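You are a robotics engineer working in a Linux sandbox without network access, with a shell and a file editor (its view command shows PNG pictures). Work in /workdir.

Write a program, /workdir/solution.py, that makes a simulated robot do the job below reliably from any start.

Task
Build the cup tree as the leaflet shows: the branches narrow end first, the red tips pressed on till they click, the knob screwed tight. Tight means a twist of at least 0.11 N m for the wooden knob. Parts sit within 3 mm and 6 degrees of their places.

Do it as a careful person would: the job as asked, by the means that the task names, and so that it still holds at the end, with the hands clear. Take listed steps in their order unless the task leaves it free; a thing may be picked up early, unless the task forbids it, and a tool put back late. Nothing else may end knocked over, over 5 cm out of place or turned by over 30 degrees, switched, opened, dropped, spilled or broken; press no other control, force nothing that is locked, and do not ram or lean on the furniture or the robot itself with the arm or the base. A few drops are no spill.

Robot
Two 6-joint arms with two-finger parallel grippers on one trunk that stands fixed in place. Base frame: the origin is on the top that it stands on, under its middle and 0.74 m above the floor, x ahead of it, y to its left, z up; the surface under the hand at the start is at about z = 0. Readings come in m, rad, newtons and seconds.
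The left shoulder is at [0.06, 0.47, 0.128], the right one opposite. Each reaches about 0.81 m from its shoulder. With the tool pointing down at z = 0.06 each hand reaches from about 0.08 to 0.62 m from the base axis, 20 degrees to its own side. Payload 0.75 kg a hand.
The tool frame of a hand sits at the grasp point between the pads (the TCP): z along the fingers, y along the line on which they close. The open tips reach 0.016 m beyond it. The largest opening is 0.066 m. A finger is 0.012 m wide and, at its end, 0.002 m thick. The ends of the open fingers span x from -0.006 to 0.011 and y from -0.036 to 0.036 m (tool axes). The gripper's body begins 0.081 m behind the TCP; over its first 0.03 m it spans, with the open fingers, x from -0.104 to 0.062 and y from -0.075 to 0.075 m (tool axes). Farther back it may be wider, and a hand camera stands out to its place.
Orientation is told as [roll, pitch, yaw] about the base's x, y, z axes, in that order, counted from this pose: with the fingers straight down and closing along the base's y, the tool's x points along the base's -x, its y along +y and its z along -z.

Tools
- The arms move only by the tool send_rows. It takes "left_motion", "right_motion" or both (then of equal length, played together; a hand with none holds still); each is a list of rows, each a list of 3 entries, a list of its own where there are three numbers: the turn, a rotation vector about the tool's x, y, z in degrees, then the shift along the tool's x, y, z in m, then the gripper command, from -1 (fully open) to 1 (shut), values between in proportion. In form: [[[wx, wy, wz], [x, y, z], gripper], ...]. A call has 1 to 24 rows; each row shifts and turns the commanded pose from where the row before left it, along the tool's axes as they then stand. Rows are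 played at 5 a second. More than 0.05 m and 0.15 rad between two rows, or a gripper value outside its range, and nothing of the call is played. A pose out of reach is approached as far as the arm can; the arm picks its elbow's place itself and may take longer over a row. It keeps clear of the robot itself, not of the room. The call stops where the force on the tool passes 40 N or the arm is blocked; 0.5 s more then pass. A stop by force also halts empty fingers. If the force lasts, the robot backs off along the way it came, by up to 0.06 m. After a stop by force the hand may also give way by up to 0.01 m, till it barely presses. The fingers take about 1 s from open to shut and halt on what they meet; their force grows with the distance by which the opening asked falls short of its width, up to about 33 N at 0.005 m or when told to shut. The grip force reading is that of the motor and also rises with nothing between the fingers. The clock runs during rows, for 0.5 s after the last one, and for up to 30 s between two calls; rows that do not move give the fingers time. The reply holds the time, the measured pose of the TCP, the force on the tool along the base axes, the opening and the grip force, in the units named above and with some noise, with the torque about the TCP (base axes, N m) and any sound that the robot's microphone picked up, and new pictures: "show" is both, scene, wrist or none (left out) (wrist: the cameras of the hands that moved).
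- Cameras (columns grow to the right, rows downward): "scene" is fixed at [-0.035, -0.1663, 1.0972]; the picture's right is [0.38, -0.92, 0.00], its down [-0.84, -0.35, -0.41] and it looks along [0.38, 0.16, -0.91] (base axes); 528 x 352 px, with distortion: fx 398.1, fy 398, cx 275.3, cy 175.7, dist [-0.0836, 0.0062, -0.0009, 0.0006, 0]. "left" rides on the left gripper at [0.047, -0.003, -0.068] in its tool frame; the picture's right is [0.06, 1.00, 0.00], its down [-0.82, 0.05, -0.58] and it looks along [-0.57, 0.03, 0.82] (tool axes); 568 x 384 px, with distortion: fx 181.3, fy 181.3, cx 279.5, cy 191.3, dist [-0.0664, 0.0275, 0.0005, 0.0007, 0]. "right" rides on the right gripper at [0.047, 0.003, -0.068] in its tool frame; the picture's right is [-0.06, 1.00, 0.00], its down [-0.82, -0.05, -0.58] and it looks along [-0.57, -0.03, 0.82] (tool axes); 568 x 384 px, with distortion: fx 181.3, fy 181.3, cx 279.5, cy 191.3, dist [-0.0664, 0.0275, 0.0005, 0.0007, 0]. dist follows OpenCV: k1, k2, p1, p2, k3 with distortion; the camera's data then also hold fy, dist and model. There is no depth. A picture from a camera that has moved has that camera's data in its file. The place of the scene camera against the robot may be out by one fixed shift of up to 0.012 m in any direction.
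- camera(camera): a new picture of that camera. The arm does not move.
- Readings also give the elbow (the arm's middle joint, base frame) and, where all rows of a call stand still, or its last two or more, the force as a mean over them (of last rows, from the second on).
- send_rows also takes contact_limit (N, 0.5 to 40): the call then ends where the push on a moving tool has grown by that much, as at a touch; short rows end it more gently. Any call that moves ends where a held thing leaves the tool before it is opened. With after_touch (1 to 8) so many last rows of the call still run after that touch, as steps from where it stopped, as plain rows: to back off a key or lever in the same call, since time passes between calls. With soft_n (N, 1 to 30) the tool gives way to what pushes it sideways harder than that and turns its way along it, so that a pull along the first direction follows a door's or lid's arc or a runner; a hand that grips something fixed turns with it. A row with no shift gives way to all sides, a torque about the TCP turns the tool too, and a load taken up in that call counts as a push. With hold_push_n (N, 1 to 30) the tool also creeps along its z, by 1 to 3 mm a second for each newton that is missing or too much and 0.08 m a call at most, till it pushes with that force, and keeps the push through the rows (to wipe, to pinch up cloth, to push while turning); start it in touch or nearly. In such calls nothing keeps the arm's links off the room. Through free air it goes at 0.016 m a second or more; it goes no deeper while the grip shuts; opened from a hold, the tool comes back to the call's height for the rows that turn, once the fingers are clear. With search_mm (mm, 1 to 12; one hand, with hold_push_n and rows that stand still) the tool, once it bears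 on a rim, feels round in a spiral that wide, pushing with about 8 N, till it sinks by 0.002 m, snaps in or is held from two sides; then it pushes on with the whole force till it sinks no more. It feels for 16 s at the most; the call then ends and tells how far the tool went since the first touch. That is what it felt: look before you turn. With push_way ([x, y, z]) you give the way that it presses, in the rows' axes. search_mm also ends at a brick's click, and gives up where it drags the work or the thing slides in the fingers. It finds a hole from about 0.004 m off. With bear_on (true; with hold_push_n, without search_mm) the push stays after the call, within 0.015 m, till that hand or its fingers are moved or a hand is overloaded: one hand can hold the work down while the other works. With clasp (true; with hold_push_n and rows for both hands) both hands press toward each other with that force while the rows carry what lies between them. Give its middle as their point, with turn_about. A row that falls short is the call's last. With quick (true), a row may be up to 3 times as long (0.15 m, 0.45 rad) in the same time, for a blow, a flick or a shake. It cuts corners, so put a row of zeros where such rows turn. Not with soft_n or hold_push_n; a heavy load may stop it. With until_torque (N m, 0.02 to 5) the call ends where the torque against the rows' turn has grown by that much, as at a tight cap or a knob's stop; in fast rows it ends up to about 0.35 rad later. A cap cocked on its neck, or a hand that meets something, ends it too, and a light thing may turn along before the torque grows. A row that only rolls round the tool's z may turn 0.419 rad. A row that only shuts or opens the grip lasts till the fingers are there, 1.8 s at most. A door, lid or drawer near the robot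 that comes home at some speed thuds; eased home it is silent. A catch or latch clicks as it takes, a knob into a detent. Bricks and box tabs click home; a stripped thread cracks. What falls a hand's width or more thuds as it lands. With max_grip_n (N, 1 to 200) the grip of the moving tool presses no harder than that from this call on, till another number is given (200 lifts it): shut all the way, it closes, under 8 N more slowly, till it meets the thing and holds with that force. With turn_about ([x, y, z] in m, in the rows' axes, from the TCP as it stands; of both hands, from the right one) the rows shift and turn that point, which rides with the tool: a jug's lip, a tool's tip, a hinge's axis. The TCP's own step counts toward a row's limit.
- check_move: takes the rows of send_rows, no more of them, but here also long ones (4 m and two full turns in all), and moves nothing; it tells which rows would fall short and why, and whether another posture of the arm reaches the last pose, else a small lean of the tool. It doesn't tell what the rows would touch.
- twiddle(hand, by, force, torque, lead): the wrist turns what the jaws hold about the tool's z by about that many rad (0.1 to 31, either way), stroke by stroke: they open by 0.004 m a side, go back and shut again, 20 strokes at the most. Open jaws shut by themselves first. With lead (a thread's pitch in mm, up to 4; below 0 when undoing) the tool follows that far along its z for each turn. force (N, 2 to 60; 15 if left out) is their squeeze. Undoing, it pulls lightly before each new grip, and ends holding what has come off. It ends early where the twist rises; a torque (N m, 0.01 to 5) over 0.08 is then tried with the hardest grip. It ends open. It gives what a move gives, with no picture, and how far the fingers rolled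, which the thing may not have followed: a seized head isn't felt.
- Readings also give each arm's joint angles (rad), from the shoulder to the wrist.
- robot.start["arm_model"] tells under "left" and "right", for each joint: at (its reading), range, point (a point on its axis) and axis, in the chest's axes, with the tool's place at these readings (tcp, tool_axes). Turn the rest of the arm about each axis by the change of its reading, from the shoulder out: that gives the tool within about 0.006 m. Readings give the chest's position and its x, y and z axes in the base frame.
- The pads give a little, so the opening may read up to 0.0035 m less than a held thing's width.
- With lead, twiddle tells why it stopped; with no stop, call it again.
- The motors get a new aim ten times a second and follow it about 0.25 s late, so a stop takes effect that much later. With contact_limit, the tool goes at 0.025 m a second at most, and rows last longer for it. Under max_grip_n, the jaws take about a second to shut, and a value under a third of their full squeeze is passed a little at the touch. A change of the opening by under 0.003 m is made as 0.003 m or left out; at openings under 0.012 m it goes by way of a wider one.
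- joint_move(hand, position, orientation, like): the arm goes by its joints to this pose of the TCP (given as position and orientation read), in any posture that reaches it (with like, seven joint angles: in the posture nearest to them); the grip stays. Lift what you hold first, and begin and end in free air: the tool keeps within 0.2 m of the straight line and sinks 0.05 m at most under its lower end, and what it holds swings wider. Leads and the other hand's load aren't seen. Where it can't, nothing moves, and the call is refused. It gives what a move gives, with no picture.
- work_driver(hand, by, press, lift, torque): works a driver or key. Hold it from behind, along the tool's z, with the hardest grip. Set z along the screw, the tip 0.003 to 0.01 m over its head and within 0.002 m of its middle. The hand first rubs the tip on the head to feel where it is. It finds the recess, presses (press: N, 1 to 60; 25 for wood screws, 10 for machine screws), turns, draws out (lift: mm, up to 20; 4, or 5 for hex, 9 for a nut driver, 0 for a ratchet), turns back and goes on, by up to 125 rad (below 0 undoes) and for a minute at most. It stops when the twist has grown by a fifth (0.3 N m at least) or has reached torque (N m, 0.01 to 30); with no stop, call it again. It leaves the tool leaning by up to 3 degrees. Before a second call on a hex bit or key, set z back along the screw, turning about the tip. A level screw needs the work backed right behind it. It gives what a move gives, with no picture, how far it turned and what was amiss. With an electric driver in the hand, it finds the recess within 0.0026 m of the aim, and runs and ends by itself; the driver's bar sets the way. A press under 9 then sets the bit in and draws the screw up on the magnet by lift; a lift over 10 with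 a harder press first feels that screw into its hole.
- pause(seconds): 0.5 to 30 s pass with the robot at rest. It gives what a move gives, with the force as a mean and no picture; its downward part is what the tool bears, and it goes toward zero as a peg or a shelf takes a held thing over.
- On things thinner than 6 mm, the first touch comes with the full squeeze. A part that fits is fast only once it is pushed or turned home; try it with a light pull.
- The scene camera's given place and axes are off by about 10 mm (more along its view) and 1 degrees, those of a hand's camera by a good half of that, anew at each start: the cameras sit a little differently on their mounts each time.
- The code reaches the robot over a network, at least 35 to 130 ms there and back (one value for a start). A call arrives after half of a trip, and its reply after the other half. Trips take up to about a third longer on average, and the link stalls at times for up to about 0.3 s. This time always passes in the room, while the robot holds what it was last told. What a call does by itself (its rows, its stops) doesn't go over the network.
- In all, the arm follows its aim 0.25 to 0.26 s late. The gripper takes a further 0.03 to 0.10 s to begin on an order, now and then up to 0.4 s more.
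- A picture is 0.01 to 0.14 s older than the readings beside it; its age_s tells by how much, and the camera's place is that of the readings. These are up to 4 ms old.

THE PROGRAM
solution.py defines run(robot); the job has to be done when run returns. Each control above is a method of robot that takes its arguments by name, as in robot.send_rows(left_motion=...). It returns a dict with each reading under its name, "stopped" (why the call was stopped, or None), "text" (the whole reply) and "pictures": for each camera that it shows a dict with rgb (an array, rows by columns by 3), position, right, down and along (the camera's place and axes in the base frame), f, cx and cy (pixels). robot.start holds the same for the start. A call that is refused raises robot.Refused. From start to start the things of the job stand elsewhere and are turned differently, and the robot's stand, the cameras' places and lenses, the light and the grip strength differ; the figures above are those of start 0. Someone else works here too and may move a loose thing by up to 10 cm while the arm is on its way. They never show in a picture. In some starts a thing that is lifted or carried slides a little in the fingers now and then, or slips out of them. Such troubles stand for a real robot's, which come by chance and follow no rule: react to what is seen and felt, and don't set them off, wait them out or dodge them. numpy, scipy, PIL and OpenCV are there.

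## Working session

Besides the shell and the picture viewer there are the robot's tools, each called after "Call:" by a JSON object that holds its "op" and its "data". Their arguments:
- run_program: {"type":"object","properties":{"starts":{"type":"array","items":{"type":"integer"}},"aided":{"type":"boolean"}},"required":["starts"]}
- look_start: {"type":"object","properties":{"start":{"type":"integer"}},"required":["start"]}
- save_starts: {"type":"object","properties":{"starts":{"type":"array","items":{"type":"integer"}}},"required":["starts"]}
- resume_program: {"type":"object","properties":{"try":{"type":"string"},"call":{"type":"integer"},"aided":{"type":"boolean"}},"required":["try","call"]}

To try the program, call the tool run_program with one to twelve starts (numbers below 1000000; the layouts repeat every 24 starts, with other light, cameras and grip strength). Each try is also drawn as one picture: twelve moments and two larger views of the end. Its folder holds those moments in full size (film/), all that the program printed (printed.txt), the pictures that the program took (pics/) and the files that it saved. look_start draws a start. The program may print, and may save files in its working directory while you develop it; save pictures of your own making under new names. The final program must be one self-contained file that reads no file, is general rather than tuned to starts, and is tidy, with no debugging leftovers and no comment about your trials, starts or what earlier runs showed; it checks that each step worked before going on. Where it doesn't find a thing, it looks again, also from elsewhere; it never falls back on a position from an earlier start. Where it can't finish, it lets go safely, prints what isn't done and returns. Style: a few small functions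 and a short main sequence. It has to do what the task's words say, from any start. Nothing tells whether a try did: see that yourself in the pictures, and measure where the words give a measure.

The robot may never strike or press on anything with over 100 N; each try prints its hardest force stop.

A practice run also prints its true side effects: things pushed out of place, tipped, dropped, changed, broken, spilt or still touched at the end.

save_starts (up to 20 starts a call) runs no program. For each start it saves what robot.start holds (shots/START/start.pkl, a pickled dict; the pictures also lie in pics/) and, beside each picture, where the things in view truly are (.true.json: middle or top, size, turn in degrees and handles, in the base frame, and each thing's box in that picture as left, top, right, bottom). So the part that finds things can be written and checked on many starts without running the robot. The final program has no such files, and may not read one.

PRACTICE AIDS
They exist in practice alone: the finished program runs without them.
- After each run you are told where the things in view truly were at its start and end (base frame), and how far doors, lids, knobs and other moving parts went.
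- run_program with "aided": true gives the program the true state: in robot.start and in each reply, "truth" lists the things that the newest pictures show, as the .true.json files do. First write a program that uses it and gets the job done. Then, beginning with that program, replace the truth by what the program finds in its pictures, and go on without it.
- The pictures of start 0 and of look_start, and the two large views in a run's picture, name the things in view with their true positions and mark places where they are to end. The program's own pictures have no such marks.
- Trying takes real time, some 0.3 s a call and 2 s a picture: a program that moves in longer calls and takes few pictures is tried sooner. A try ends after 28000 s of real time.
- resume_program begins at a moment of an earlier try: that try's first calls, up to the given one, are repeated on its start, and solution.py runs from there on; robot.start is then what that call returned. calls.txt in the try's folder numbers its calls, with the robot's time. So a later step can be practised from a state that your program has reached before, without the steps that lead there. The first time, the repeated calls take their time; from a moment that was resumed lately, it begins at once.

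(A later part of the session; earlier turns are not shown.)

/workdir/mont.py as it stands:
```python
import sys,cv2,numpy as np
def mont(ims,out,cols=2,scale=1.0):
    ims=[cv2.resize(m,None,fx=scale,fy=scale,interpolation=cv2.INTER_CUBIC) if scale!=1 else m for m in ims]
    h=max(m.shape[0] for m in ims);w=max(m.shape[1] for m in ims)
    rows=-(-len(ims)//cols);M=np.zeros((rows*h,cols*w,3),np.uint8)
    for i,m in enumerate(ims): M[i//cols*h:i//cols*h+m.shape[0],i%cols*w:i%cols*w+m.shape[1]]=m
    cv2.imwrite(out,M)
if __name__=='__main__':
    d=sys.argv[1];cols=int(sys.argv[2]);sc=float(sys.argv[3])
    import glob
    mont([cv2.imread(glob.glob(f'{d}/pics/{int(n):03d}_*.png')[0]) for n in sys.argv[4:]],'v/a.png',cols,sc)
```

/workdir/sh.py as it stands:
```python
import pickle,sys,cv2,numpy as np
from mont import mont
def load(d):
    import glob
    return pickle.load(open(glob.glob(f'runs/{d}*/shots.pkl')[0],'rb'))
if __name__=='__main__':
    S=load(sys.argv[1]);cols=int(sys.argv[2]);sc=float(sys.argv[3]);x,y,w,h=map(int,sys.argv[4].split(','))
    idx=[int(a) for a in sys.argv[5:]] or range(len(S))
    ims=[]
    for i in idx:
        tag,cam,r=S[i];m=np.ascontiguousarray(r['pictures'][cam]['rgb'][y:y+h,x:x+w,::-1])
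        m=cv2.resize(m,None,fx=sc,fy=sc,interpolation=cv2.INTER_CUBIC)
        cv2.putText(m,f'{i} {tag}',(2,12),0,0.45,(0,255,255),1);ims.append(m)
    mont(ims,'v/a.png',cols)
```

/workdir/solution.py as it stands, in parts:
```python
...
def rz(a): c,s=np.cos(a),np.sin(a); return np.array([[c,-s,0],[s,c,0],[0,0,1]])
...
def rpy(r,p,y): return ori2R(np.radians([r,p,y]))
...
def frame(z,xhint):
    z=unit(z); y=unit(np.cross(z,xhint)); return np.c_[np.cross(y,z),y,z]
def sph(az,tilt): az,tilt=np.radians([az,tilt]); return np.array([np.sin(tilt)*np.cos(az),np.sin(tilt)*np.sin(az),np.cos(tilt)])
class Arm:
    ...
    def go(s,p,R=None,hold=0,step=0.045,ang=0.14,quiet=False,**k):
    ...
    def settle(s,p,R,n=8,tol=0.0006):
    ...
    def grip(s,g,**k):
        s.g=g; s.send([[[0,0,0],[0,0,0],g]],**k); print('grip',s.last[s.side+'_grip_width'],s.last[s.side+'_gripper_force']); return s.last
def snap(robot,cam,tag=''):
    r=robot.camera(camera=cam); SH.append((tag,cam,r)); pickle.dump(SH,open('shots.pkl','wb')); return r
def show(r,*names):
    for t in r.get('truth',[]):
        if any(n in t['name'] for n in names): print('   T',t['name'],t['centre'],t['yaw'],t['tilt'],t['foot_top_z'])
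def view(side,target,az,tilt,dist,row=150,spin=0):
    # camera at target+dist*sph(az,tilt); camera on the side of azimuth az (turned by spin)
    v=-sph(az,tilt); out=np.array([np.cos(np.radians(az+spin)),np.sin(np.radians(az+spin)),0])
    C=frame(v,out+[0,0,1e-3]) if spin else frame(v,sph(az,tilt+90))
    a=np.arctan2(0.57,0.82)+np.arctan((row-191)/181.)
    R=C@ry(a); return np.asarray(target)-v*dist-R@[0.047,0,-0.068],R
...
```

View /workdir/v/a.png

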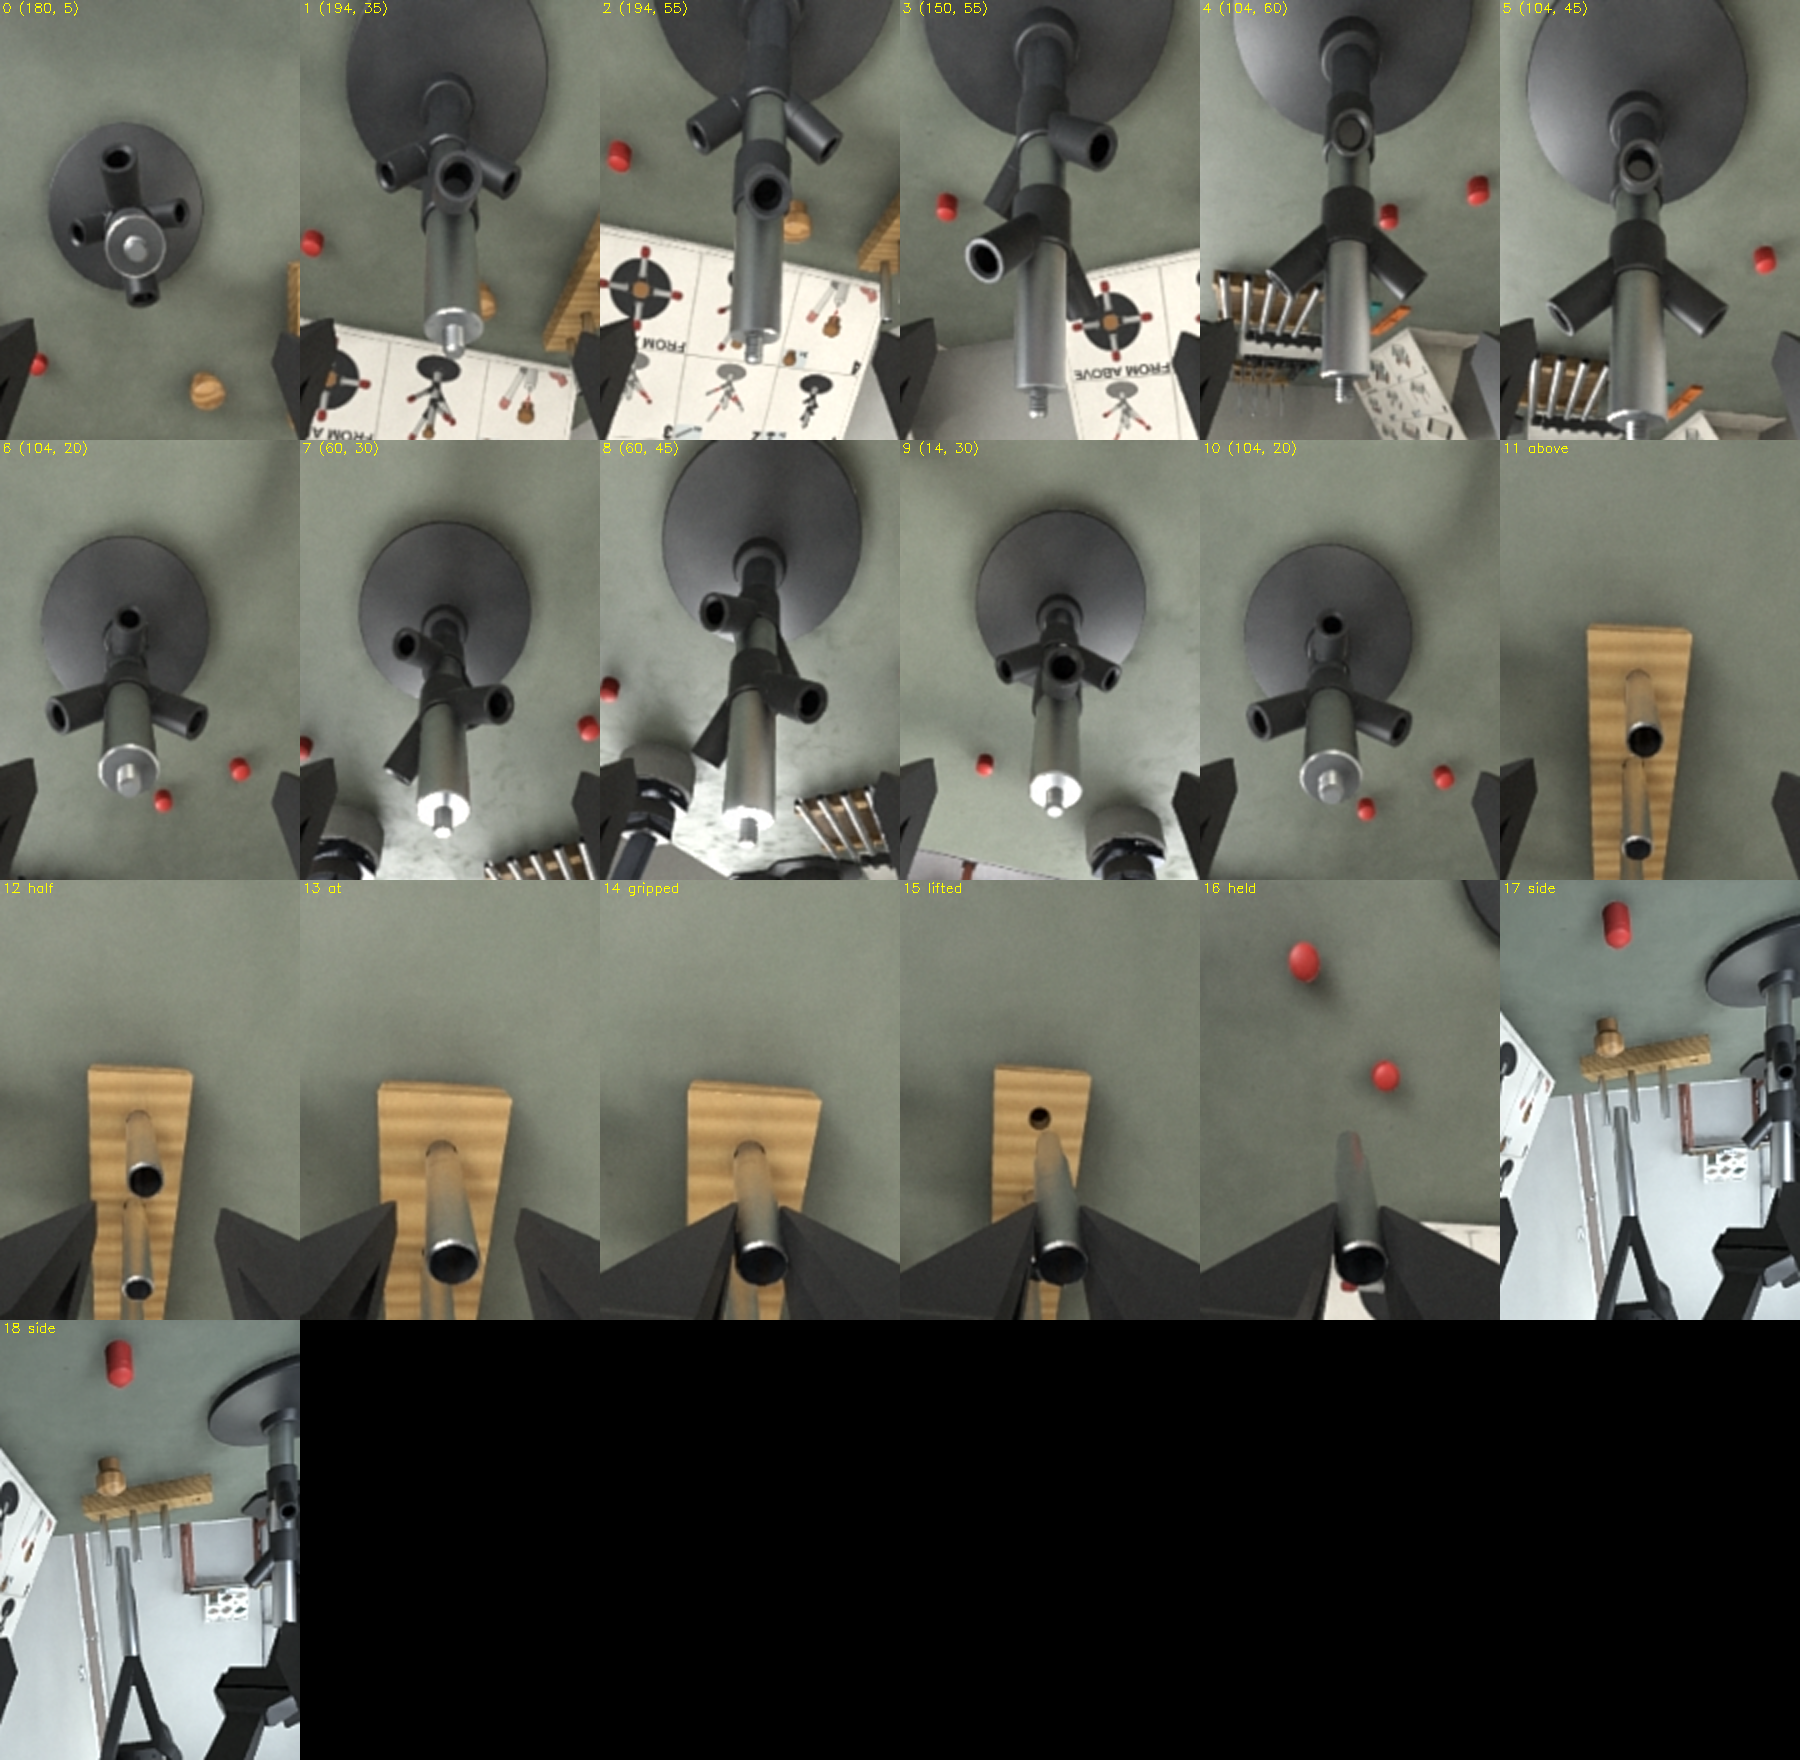

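```bash
cd /workdir; cat > vis.py <<'EOF'
import numpy as np, cv2
from scipy.spatial.transform import Rotation as Rot
from scipy.ndimage import map_coordinates
Z=np.array([0,0,1.])
def unit(v): v=np.asarray(v,float); return v/np.linalg.norm(v,axis=-1,keepdims=True)
def turn(w): return Rot.from_rotvec(w).as_matrix()
class View:
    def __init__(s,pic):
        s.rgb=pic['rgb']; s.p=np.array(pic['position'],float)
        s.R=Rot.from_matrix(np.c_[pic['right'],pic['down'],pic['along']]).as_matrix()
        s.f=np.array([pic['f'],pic.get('fy',pic['f'])]); s.c=np.array([pic['cx'],pic['cy']]); s.k=np.array(pic['dist'],float)
        s.img=np.log(cv2.GaussianBlur(s.rgb.astype(np.float32),(0,0),0.6)+12)
    def pix(s,X):
        x=X[...,:2]/np.maximum(X[...,2:],1e-3); r2=np.minimum((x*x).sum(-1,keepdims=True),9); k=s.k
        a,b=x[...,:1],x[...,1:]
        t=np.concatenate([2*k[2]*a*b+k[3]*(r2+2*a*a),k[2]*(r2+2*b*b)+2*k[3]*a*b],-1)
        return (x*(1+r2*(k[0]+r2*(k[1]+r2*k[4])))+t)*s.f+s.c
    def project(s,P): return s.pix((np.asarray(P)-s.p)@s.R)
    def ray(s,uv):
        uv=np.asarray(uv,float); x=(uv-s.c)/s.f
        for _ in range(25):
            X=np.concatenate([x,np.ones_like(x[...,:1])],-1); x=x+0.8*(uv-s.pix(X))/s.f
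        return unit(X@s.R.T)
    def ground(s,uv,z):
        d=s.ray(uv); return s.p+d*((z-s.p[2])/d[...,2:])
def basis(a):
    u=unit(np.cross(a,[0.3,0.9,0.1])); return u,np.cross(a,u)
def ring(c,a,r,n):
    u,v=basis(a); t=np.arange(n)[:,None]*2*np.pi/n
    return c+r*(np.cos(t)*u+np.sin(t)*v), -np.sin(t)*u+np.cos(t)*v
def sides(o,a,r,h0,h1,eye,n):
    e=eye-o; e=e-a*(e@a); d=np.linalg.norm(e); u=e/d; v=np.cross(a,u); c=min(r/d,1); s=np.sqrt(1-c*c)
    h=(h0+(h1-h0)*(np.arange(n)+.5)/n)[:,None]
    return np.vstack([o+a*h+r*(c*u+s*v),o+a*h+r*(c*u-s*v)]),np.tile(a,(2*n,1))
def hidden(P,eye,solids,shrink=0.0003):
    out=np.zeros(len(P),bool); D=eye-P
    for o,a,r,h0,h1 in solids:
        r-=shrink;h0+=shrink;h1-=shrink
        w=P-o; wa=w@a; da=D@a; wp=w-wa[:,None]*a; dp=D-da[:,None]*a
        A=(dp*dp).sum(1)+1e-12;B=(wp*dp).sum(1);C=(wp*wp).sum(1)-r*r; disc=B*B-A*C; q=np.sqrt(np.maximum(disc,0))
        da=np.where(np.abs(da)<1e-9,1e-9,da); t0,t1=(h0-wa)/da,(h1-wa)/da
        lo=np.maximum(np.maximum((-B-q)/A,np.minimum(t0,t1)),0); hi=np.minimum(np.minimum((-B+q)/A,np.maximum(t0,t1)),1)
        out|=(disc>0)&(hi>lo)
    return out
def profiles(view,uv,nrm,L,step=0.5,width=(-1,0,1)):
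    t=np.arange(-L-1,L+1.001,step); tg=nrm[:,::-1]*[-1,1]; acc=0
    for w in width:
        q=(uv+w*tg)[:,None]+t[None,:,None]*nrm[:,None]
        acc=acc+cv2.remap(view.img,q[...,0].astype(np.float32),q[...,1].astype(np.float32),cv2.INTER_LINEAR,borderMode=cv2.BORDER_REPLICATE)
    acc=acc/len(width); k=int(round(1/step))
    return t[k:-k],(acc[:,2*k:]-acc[:,:-2*k])
EOF
cat > fit0.py <<'EOF'
from vis import *
from sh import load
from mont import mont
import pickle
S=load('006')[:11]+[load('004')[i] for i in (4,5,6,7,8)]
V=[View(r['pictures'][c]) for t,c,r in S]
O=np.array([0.225,0.172,0]);YAW=np.radians(104)
names='baseH bossR bossH postR postH studR colR lo0 lo1 up0 up1 sockR boreR tilt loZ loRad upZ upRad'.split()
g0=np.array([0.008,0.016,0.02,0.011,0.2,0.0035,0.013,0.05,0.075,0.10,0.125,0.0085,0.0055,0.65,0.095,0.036,0.15,0.036])
def model(g,eye):
    d=dict(zip(names,g));C=[];sol=[]
    def cyl(o,a,r,h0,h1,rings,n,ns):
        sol.append((o,a,r,h0,h1))
        if ns: C.append(sides(o,a,r,h0,h1,eye,ns))
        for h in rings: C.append(ring(o+a*h,a,r,n))
    cyl(O,Z,0.065,0,d['baseH'],[0,d['baseH']],80,0)
    cyl(O,Z,d['bossR'],d['baseH'],d['bossH'],[d['bossH']],24,3)
    cyl(O,Z,d['postR'],0,d['postH'],[d['postH']],36,50)
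    cyl(O,Z,d['studR'],d['postH'],0.211,[0.211],16,5)
    cyl(O,Z,d['colR'],d['lo0'],d['lo1'],[d['lo0'],d['lo1']],24,6)
    cyl(O,Z,d['colR'],d['up0'],d['up1'],[d['up0'],d['up1']],24,6)
    for k in range(4):
        az=YAW+k*np.pi/2; e=np.array([np.cos(az),np.sin(az),0]); a=e*np.sin(d['tilt'])+Z*np.cos(d['tilt'])
        n='lo' if k%2==0 else 'up'; m=O+e*d[n+'Rad']+Z*d[n+'Z']
        cyl(m,a,d['sockR'],-0.05,0,[0],24,14); C.append(ring(m,a,d['boreR'],20))
    return np.vstack([c[0] for c in C]),np.vstack([c[1] for c in C]),sol
def moved(v,x):
    import copy; w=copy.copy(v); c=O+[0,0,0.12]; R=turn(x[3:]); w.p=c+R@(v.p-c)+x[:3]; w.R=R@v.R; return w
def draw(g,X,idx,sc=3):
    ims=[]
    for i in idx:
        v=moved(V[i],X[i]);P,T,sol=model(g,v.p);uv=v.project(P)[~hidden(P,v.p,sol)]
        m=cv2.resize(v.rgb[:220,210:360,::-1],None,fx=sc,fy=sc,interpolation=cv2.INTER_CUBIC)
        m=(255*(m/255.)**0.7).astype(np.uint8)
        for q in (uv-[210,0]+.5)*sc-.5: cv2.circle(m,tuple(int(round(a)) for a in q),1,(0,0,255),-1)
        ims.append(m)
    mont(ims,'v/a.png',4)
if __name__=='__main__':
    draw(g0,np.zeros((len(V),6)),[0,2,3,5])
EOF
python3 fit0.py
```

```text
(no output)
```

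View /workdir/v/a.png

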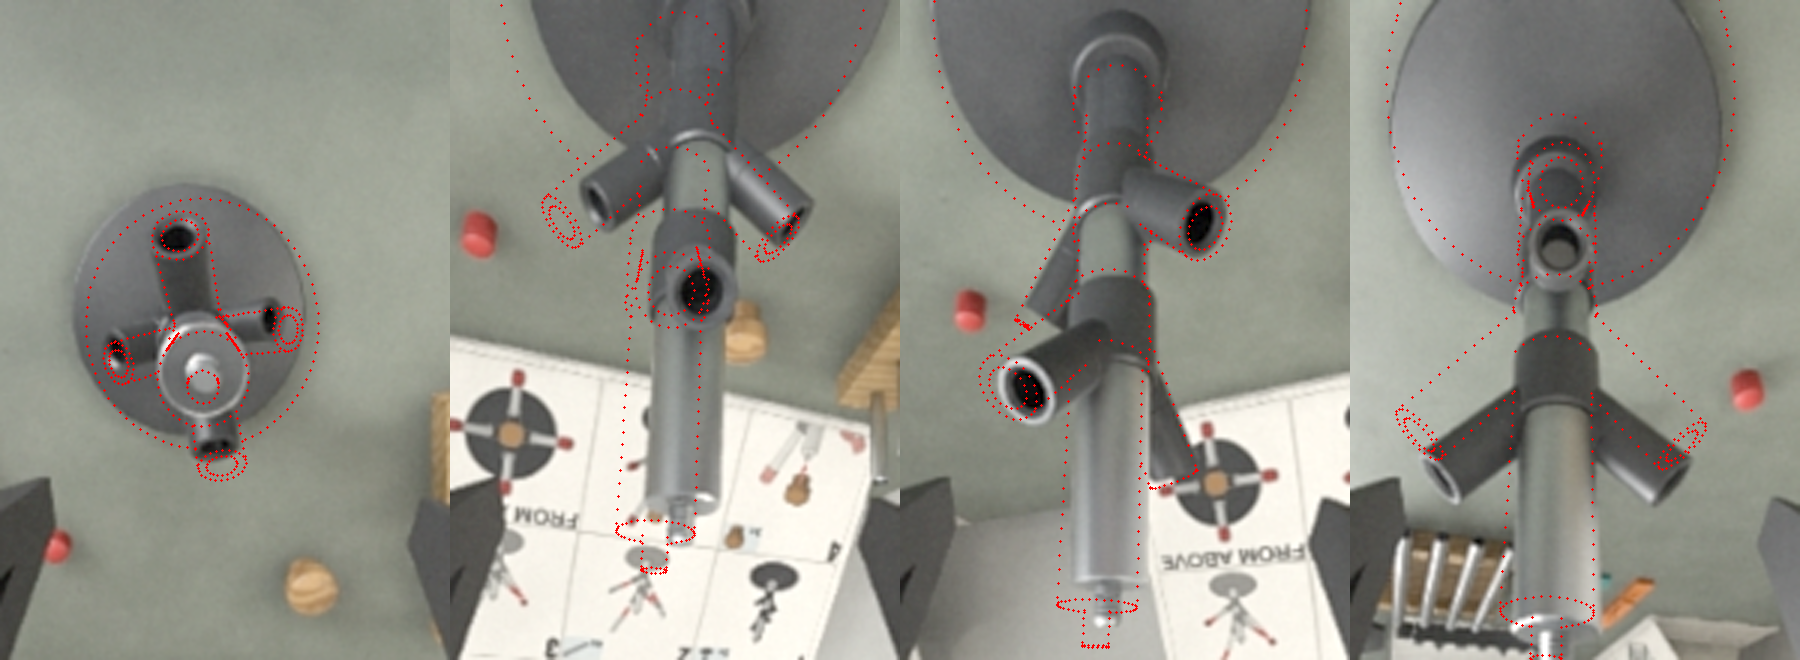

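```bash
cd /workdir; cat > fit1.py <<'EOF'
from fit0 import *
np.set_printoptions(suppress=True,linewidth=200)
rng=np.random.default_rng(0)
g=g0.copy(); g[names.index('postR')]=0.0105;g[names.index('loRad')]=0.034;g[names.index('upRad')]=0.034
X=np.zeros((len(V),6))
def fmask(v):
    m=np.ones(v.rgb.shape[:2],np.uint8)
    cv2.fillPoly(m,[np.array([(230,155),(230,180),(160,384),(0,384),(0,200)]),np.array([(345,162),(345,184),(420,384),(568,384),(568,220)])],0); m[:3]=0;return m
def lin(i,g,x,L,shape=False):
    v=moved(V[i],x);P,T,sol=model(g,v.p);uv=v.project(P);ok=~hidden(P,v.p,sol)
    ok&=(uv[:,1]>2)&(uv[:,1]<380)&(uv[:,0]>2)&(uv[:,0]<565); ok[ok]&=fmask(v)[uv[ok,1].astype(int),uv[ok,0].astype(int)]>0
    tg=unit(v.project(P+T*1e-4)-uv);n=tg[:,::-1]*[1,-1]
    J=np.stack([((moved(V[i],x+np.eye(6)[k]*1e-5).project(P)-uv)*n).sum(1)/1e-5 for k in range(6)],1)
    K=np.stack([((v.project(model(g+np.eye(len(g))[k]*1e-5,v.p)[0])-uv)*n).sum(1)/1e-5 for k in range(len(g))],1)[ok] if shape else None
    t,G=profiles(v,uv[ok],n[ok],L); E=np.linalg.norm(G,axis=2)
    return J[ok],K,t,E
sd=np.array([.01,.01,.01,.04,.04,.04])
def coarse(i):
    x=X[i].copy()
    for L,s,N in((16,1,6000),(8,.4,4000),(5,.2,3000)):
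        J,_,t,E=lin(i,g,x,L); E=E/(E+0.25); E=cv2.GaussianBlur(E,(0,0),sigmaX=L/4,sigmaY=0.01); 
        D=rng.normal(size=(N,6))*sd*s*0.7
        for it in range(5):
            k=np.clip(np.round((D@J.T-t[0])*2).astype(int),0,len(t)-1); sc=E[np.arange(len(J)),k].sum(1)-0.5*(((D+x)/sd)**2).sum(1)
            b=D[np.argsort(-sc)[:40]]; best=b[0]; D=np.vstack([b,rng.multivariate_normal(b.mean(0),np.cov(b.T)*1.2,N//3)])
        x=x+best
    return x
for rnd in range(2):
    for i in range(len(V)): X[i]=coarse(i)
    for sig in [2.5,2,2,1.5,1.5,1.2,1,1,.8,.8,.7,.7]:
        n=len(g)+6*len(V);H=np.zeros((n,n));b=np.zeros(n);res=[]
        for i in range(len(V)):
            J,K,t,E=lin(i,g,X[i],6,True)
            pk=(E[:,1:-1]>=E[:,:-2])&(E[:,1:-1]>E[:,2:]); den=E[:,:-2]-2*E[:,1:-1]+E[:,2:]
            tt=t[1:-1]+0.25*(E[:,:-2]-E[:,2:])/np.where(pk,np.minimum(den,-1e-9),1)*pk
            w=pk*(E[:,1:-1]/(E[:,1:-1]+0.25))**2*np.exp(-tt**2/2/sig**2); W=w.sum(1); r=(w*tt).sum(1)/(W+1e-9); W=W/(W+0.1)
            A=np.zeros((len(J),n));A[:,:len(g)]=K;s=slice(len(g)+6*i,len(g)+6*i+6);A[:,s]=J
            H+=A.T@(A*W[:,None]);b+=A.T@(W*r);H[s,s]+=np.diag(1/sd**2);b[s]-=X[i]/sd**2;res.append(np.sqrt((W*r*r).sum()/W.sum()))
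        H[:len(g),:len(g)]+=np.diag([1/0.002**2 if a!='tilt' else 1/0.05**2 for a in names])
        d=np.linalg.solve(H,b);g+=d[:len(g)];X+=d[len(g):].reshape(-1,6)
    print({a:round(float(b),4) for a,b in zip(names,g)},np.round(res,2))
print(np.c_[np.array([moved(v,x).p-v.p for v,x in zip(V,X)])*1000,np.degrees(X[:,3:])].round(1))
pickle.dump((g,X),open('v/fit.pkl','wb'))
draw(g,X,[0,2,3,5,1,4,8,9])
EOF
python3 fit1.py
```

```text
{'baseH': 0.0069, 'bossR': 0.0151, 'bossH': 0.019, 'postR': 0.011, 'postH': 0.1996, 'studR': 0.0036, 'colR': 0.0129, 'lo0': 0.0547, 'lo1': 0.0835, 'up0': 0.1103, 'up1': 0.1393, 'sockR': 0.0062, 'boreR': 0.0048, 'tilt': 0.7147, 'loZ': 0.1002, 'loRad': 0.0319, 'upZ': 0.1544, 'upRad': 0.0328} [0.63 0.64 0.6  0.66 0.49 0.53 0.57 0.57 0.58 0.61 0.57 0.64 0.69 0.6  0.55 0.5 ]
{'baseH': 0.0064, 'bossR': 0.015, 'bossH': 0.0194, 'postR': 0.0109, 'postH': 0.1998, 'studR': 0.0036, 'colR': 0.0128, 'lo0': 0.0554, 'lo1': 0.0839, 'up0': 0.1115, 'up1': 0.1407, 'sockR': 0.0048, 'boreR': 0.0046, 'tilt': 0.6864, 'loZ': 0.1008, 'loRad': 0.0313, 'upZ': 0.1558, 'upRad': 0.0318} [0.6  0.62 0.53 0.54 0.53 0.52 0.5  0.5  0.45 0.5  0.51 0.59 0.57 0.54 0.54 0.54]
[[-0.8 -4.   0.6  1.9 -1.2 -0.3]
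 [ 2.1 -5.3  2.4  0.9 -1.4  0.2]
 [ 2.9 -5.9  3.6 -0.2 -1.7  0. ]
 [ 1.8 -6.2  3.2  0.6 -1.   0.5]
 [-5.2 -0.1 -1.   2.4  0.2 -0.1]
 [-2.1  1.1  0.2  2.2 -0.4 -0.6]
 [-1.9  1.6  2.1  1.8 -1.2 -0.4]
 [-0.2  5.9  2.1  2.  -0.8 -0.2]
 [-0.5  4.8  0.4  2.4 -0.4 -1.2]
 [ 3.5  6.9  1.5  2.1 -0.8  0.4]
 [-2.3  3.1  3.5  1.5 -1.3 -0.3]
 [-0.4 -4.9  1.   1.9 -1.3  0.3]
 [-1.8 -4.4  2.   2.2 -1.2 -0.3]
 [-2.9 -0.2  2.7  1.7 -1.4 -0.3]
 [ 0.4  0.4  3.8  2.2 -1.2 -0.8]
 [-5.9  3.2  4.8  2.8 -0.3  0.8]]
```

View /workdir/v/a.png

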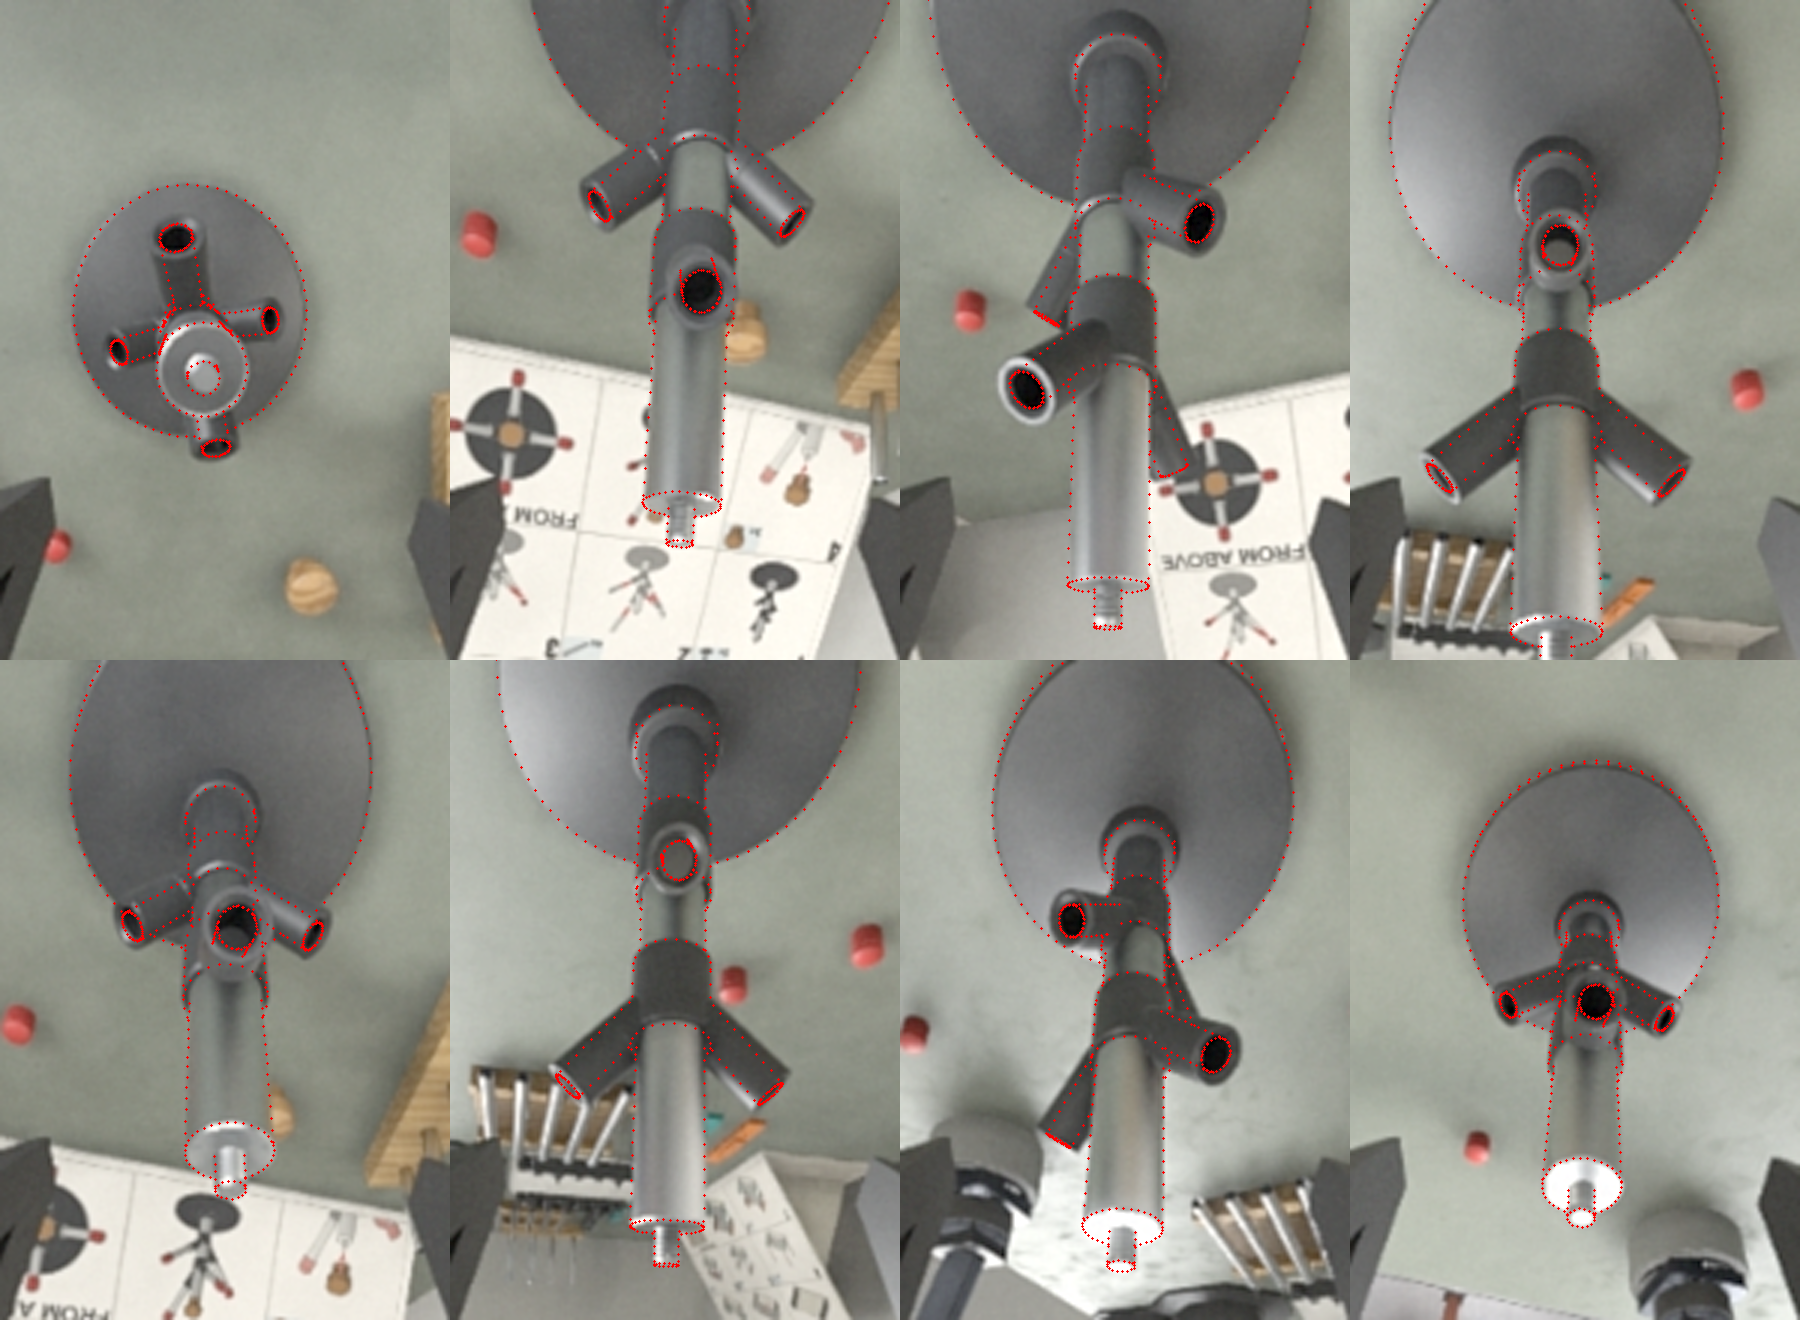

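```bash
cd /workdir; python3 - <<'EOF'
s=open('vis.py').read()
s=s.replace("s.img=np.log(cv2.GaussianBlur(s.rgb.astype(np.float32),(0,0),0.6)+12)","s.img=cv2.GaussianBlur(s.rgb.astype(np.float32),(0,0),0.5)")
s=s.replace("return t[k:-k],(acc[:,2*k:]-acc[:,:-2*k])","return t[k:-k],(acc[:,2*k:]-acc[:,:-2*k])/(acc.mean((1,2),keepdims=True)+12)")
open('vis.py','w').write(s)
s=open('fit1.py').read()
s=s.replace("X=np.zeros((len(V),6))","g,X=pickle.load(open('v/fit.pkl','rb'));g[names.index('sockR')]=0.0078;g[names.index('boreR')]=0.005;g[names.index('baseH')]=0.007;g[names.index('tilt')]=0.698")
s=s.replace("    for i in range(len(V)): X[i]=coarse(i)\n","").replace("[2.5,2,2,1.5,1.5,1.2,1,1,.8,.8,.7,.7]","[1.2,1,1,1,.8,.8,.7,.7,.7,.7,.7,.7]").replace("pickle.dump((g,X),open('v/fit.pkl','wb'))","pickle.dump((g,X),open('v/fit2.pkl','wb'))").replace("[0,2,3,5,1,4,8,9]","[0,2,3,5]")
s=s.replace("w=pk*(E[:,1:-1]/(E[:,1:-1]+0.25))**2","w=pk*(E[:,1:-1]/(E[:,1:-1]+0.2))**2")
open('fit2.py','w').write(s)
EOF
python3 fit2.py | head -2
```

```text
{'baseH': 0.0065, 'bossR': 0.015, 'bossH': 0.0195, 'postR': 0.0108, 'postH': 0.1997, 'studR': 0.0035, 'colR': 0.013, 'lo0': 0.0557, 'lo1': 0.0848, 'up0': 0.1114, 'up1': 0.1407, 'sockR': 0.0084, 'boreR': 0.0052, 'tilt': 0.7657, 'loZ': 0.1008, 'loRad': 0.0315, 'upZ': 0.1559, 'upRad': 0.0316} [0.51 0.44 0.44 0.48 0.47 0.47 0.43 0.45 0.4  0.5  0.43 0.52 0.47 0.48 0.47 0.47]
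{'baseH': 0.0065, 'bossR': 0.015, 'bossH': 0.0195, 'postR': 0.0108, 'postH': 0.1997, 'studR': 0.0035, 'colR': 0.013, 'lo0': 0.0557, 'lo1': 0.0848, 'up0': 0.1114, 'up1': 0.1407, 'sockR': 0.0084, 'boreR': 0.0052, 'tilt': 0.7655, 'loZ': 0.1008, 'loRad': 0.0315, 'upZ': 0.1559, 'upRad': 0.0316} [0.5  0.44 0.44 0.47 0.47 0.47 0.43 0.45 0.4  0.5  0.42 0.52 0.47 0.48 0.46 0.47]
```

View /workdir/v/a.png

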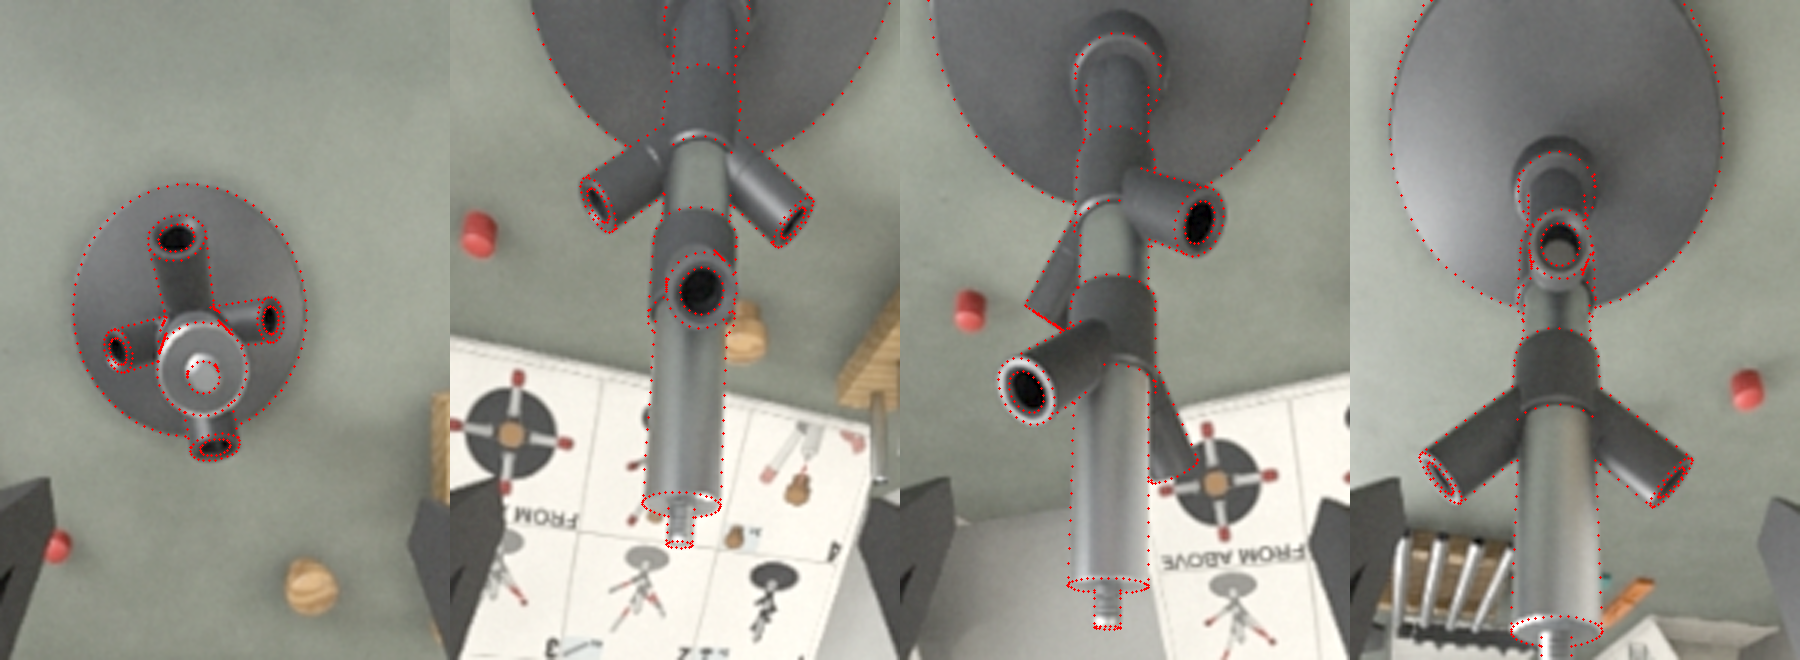

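```bash
cd /workdir; cat explore_lib.txt > solution.py; cat >> solution.py <<'EOF'
def run(robot):
    L=Arm(robot,'left')
    c=np.array([0.226,0.170,0]); R=rpy(0,0,14)
    for g in (-1,-0.5,0,0.4,0.7,1): L.grip(g); snap(robot,'left',g)
    L.grip(-0.3)
    L.go(c+[0,0,0.26],R); L.go(c+[0,0,0.19],R,step=0.02); L.settle(c+[0,0,0.19],R)
    L.grip(1); show(snap(robot,'left','grip'),'stand')
    print(robot.pause(seconds=0.5)['left_force'])
    for k in range(4):
        L.go(L.p+[0,0,0.008]); show(snap(robot,'scene','lift'),'stand'); print(robot.pause(seconds=0.5)['left_force'])
    r=L.go(c+[0,0,0.19]); show(snap(robot,'scene','down'),'stand')
    for k in range(3):
        r=L.go(L.p,rz(-np.pi/6)@L.R); print(r['left_wrist_torque']); show(snap(robot,'scene','turn'),'stand')
    for k in range(3):
        r=L.go(L.p,rz(np.pi/6)@L.R); print(r['left_wrist_torque'])
    show(snap(robot,'scene','turn'),'stand')
    L.grip(-0.3); L.go(c+[0,0,0.26],R); show(snap(robot,'scene','free'),'stand')
    L.grip(1)
    for az,z in((194,0.156),(104,0.101)):
        a=sph(az,45); m=c+[0,0,z]+0.031*sph(az,90); R=frame(-a,[0,0,1])
        L.go(m+a*0.12,R); L.go(m+a*0.03,R); L.settle(m+a*0.03,R); snap(robot,'left','push')
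        for k in range(7):
            L.go(L.p-a*0.007,hold=2); show(snap(robot,'scene','push'),'stand')
        L.go(m+a*0.12,R); show(snap(robot,'scene','free'),'stand')
EOF
```

```text
(no output)
```

Call:
{"op": "run_program", "data": {"starts": [0], "aided": true}}

```text
start 0: the program ran to its end; ended at 81 s after 108 calls; force stops 11, the hardest at 52 N; side effects: none; picture: runs/007_start0/film.png
truly, at the start (base frame, m): cup tree stand middle [0.225, 0.172, 0.106], turned 104.0 degrees; steel branch middle [0.273, 0.353, 0.051], turned -75.0 degrees; steel branch middle [0.317, 0.364, 0.051], turned -75.0 degrees; steel branch middle [0.362, 0.376, 0.051], turned -75.0 degrees; steel branch middle [0.406, 0.387, 0.051], turned -75.0 degrees; red tip cap middle [0.368, 0.09, 0.01], turned -108.0 degrees; red tip cap middle [0.308, 0.031, 0.01], turned 145.0 degrees; red tip cap middle [0.056, 0.196, 0.01], turned -175.0 degrees; red tip cap middle [0.048, 0.132, 0.01], turned -134.0 degrees; wooden knob middle [0.386, 0.262, 0.018], turned 137.0 degrees; wooden branch holder middle [0.34, 0.37, 0.012], turned 15.0 degrees; white rack base middle [0.275, -0.5, 0.02], turned -90.0 degrees; leaflet middle [0.584, 0.253, 0.133], turned -90.0 degrees; leaflet middle [0.579, -0.5, 0.133], turned -90.0 degrees; long bright tube middle [0.272, -0.23, 0.022], turned -90.0 degrees; teal locking strip middle [0.382, -0.265, 0.007], turned 0.0 degrees
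truly, at the end (base frame, m): cup tree stand middle [0.219, 0.195, 0.117], turned 91.0 degrees; steel branch middle [0.317, 0.364, 0.051], turned -75.0 degrees; steel branch middle [0.362, 0.376, 0.051], turned -75.0 degrees; steel branch middle [0.406, 0.387, 0.051], turned -75.0 degrees; red tip cap middle [0.368, 0.09, 0.01], turned -108.0 degrees; red tip cap middle [0.308, 0.031, 0.01], turned 145.0 degrees; red tip cap middle [0.056, 0.196, 0.01], turned -175.0 degrees; red tip cap middle [0.048, 0.132, 0.01], turned -134.0 degrees; wooden knob middle [0.386, 0.262, 0.018], turned 137.0 degrees; wooden branch holder middle [0.34, 0.37, 0.012], turned 15.0 degrees; white rack base middle [0.275, -0.5, 0.02], turned -90.0 degrees; leaflet middle [0.579, -0.5, 0.133], turned -90.0 degrees; long bright tube middle [0.272, -0.23, 0.022], turned -90.0 degrees; teal locking strip middle [0.382, -0.265, 0.007], turned 0.0 degrees; black side rail middle [0.33, -0.24, 0.017], turned 0.0 degrees; long bright tube middle [0.241, -0.23, 0.022], turned -90.0 degrees
om after the stop); the commanded pose is now the measured one
   NOTE ['stops so far: 10, the hardest at 52 N', 'stopped in row 3 (left hand): the force on the tool passed its limit at 46 N (the readings are from after the stop); the commanded pose is now the measured one']
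   STOP stopped in row 3 (left hand): the force on the tool passed its limit at 46 N (the readings are from after the stop); the commanded pose is now the measured one
settle 7 [  9.3 -25.7 105.9]
   NOTE ['stops so far: 10, the hardest at 52 N']
go [0.2239 0.1902 0.2232] err mm [0.1 0.  3.5] deg [-0.4  0.1  0.2] F [-1.0, 0.8, 3.2] t 71.8
   T cup tree stand [0.223, 0.173, 0.109] 91.0 3 [-0.001, 0.219]
   NOTE ['stops so far: 10, the hardest at 52 N']
go [0.2251 0.1854 0.2182] err mm [ 0.3 -1.   6.5] deg [-0.9 -0.3  0.2] F [0.6, -0.1, 5.7] t 73.0
   T cup tree stand [0.224, 0.17, 0.107] 91.0 2 [0.0, 0.215]
   NOTE ['stops so far: 10, the hardest at 52 N']
go [0.2263 0.1806 0.2133] err mm [ 0.2 -1.8  9.6] deg [-1.2 -0.6  0.3] F [0.1, -2.0, 6.9] t 74.2
   T cup tree stand [0.224, 0.167, 0.106] 91.0 0 [0.0, 0.211]
   NOTE ['stops so far: 10, the hardest at 52 N']
go [0.2275 0.1758 0.2083] err mm [ 1.2 -0.2 14.5] deg [-1.7 -1.2  0.4] F [-4.3, 9.7, 12.4] t 75.5
   T cup tree stand [0.225, 0.166, 0.106] 91.0 1 [0.0, 0.213]
   NOTE ['stops so far: 10, the hardest at 52 N']
go [0.2287 0.171  0.2034] err mm [ 2.2  0.5 20. ] deg [-2.5 -1.6  0.7] F [-6.2, 13.7, 14.9] t 76.7
   T cup tree stand [0.226, 0.163, 0.108] 91.0 2 [-0.001, 0.216]
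   NOTE ['stops so far: 10, the hardest at 52 N']
go [0.2299 0.1662 0.1984] err mm [ 3.2  0.8 25.7] deg [-3.3 -1.7  1.1] F [-6.7, 15.6, 17.7] t 78.0
   T cup tree stand [0.227, 0.161, 0.109] 91.0 4 [-0.002, 0.22]
   NOTE ['stops so far: 10, the hardest at 52 N']
go [0.2311 0.1614 0.1935] err mm [ 4.7  0.2 31.7] deg [-3.9 -2.1  1.2] F [-6.4, 16.2, 20.7] t 79.2
   T cup tree stand [0.228, 0.158, 0.11] 91.0 5 [-0.002, 0.223]
   NOTE ['stops so far: 11, the hardest at 52 N', 'stopped in row 3 (left hand): the force on the tool passed its limit at 46 N (the readings are from after the stop); the commanded pose is now the measured one']
   STOP stopped in row 3 (left hand): the force on the tool passed its limit at 46 N (the readings are from after the stop); the commanded pose is now the measured one
go [0.198  0.2824 0.1859] err mm [ 16.3 -51.5  48.6] deg [-12.   -5.    1.6] F [-0.6, -0.7, 1.1] t 80.6
   T cup tree stand [0.218, 0.195, 0.117] 91.0 15 [-0.004, 0.239]
```

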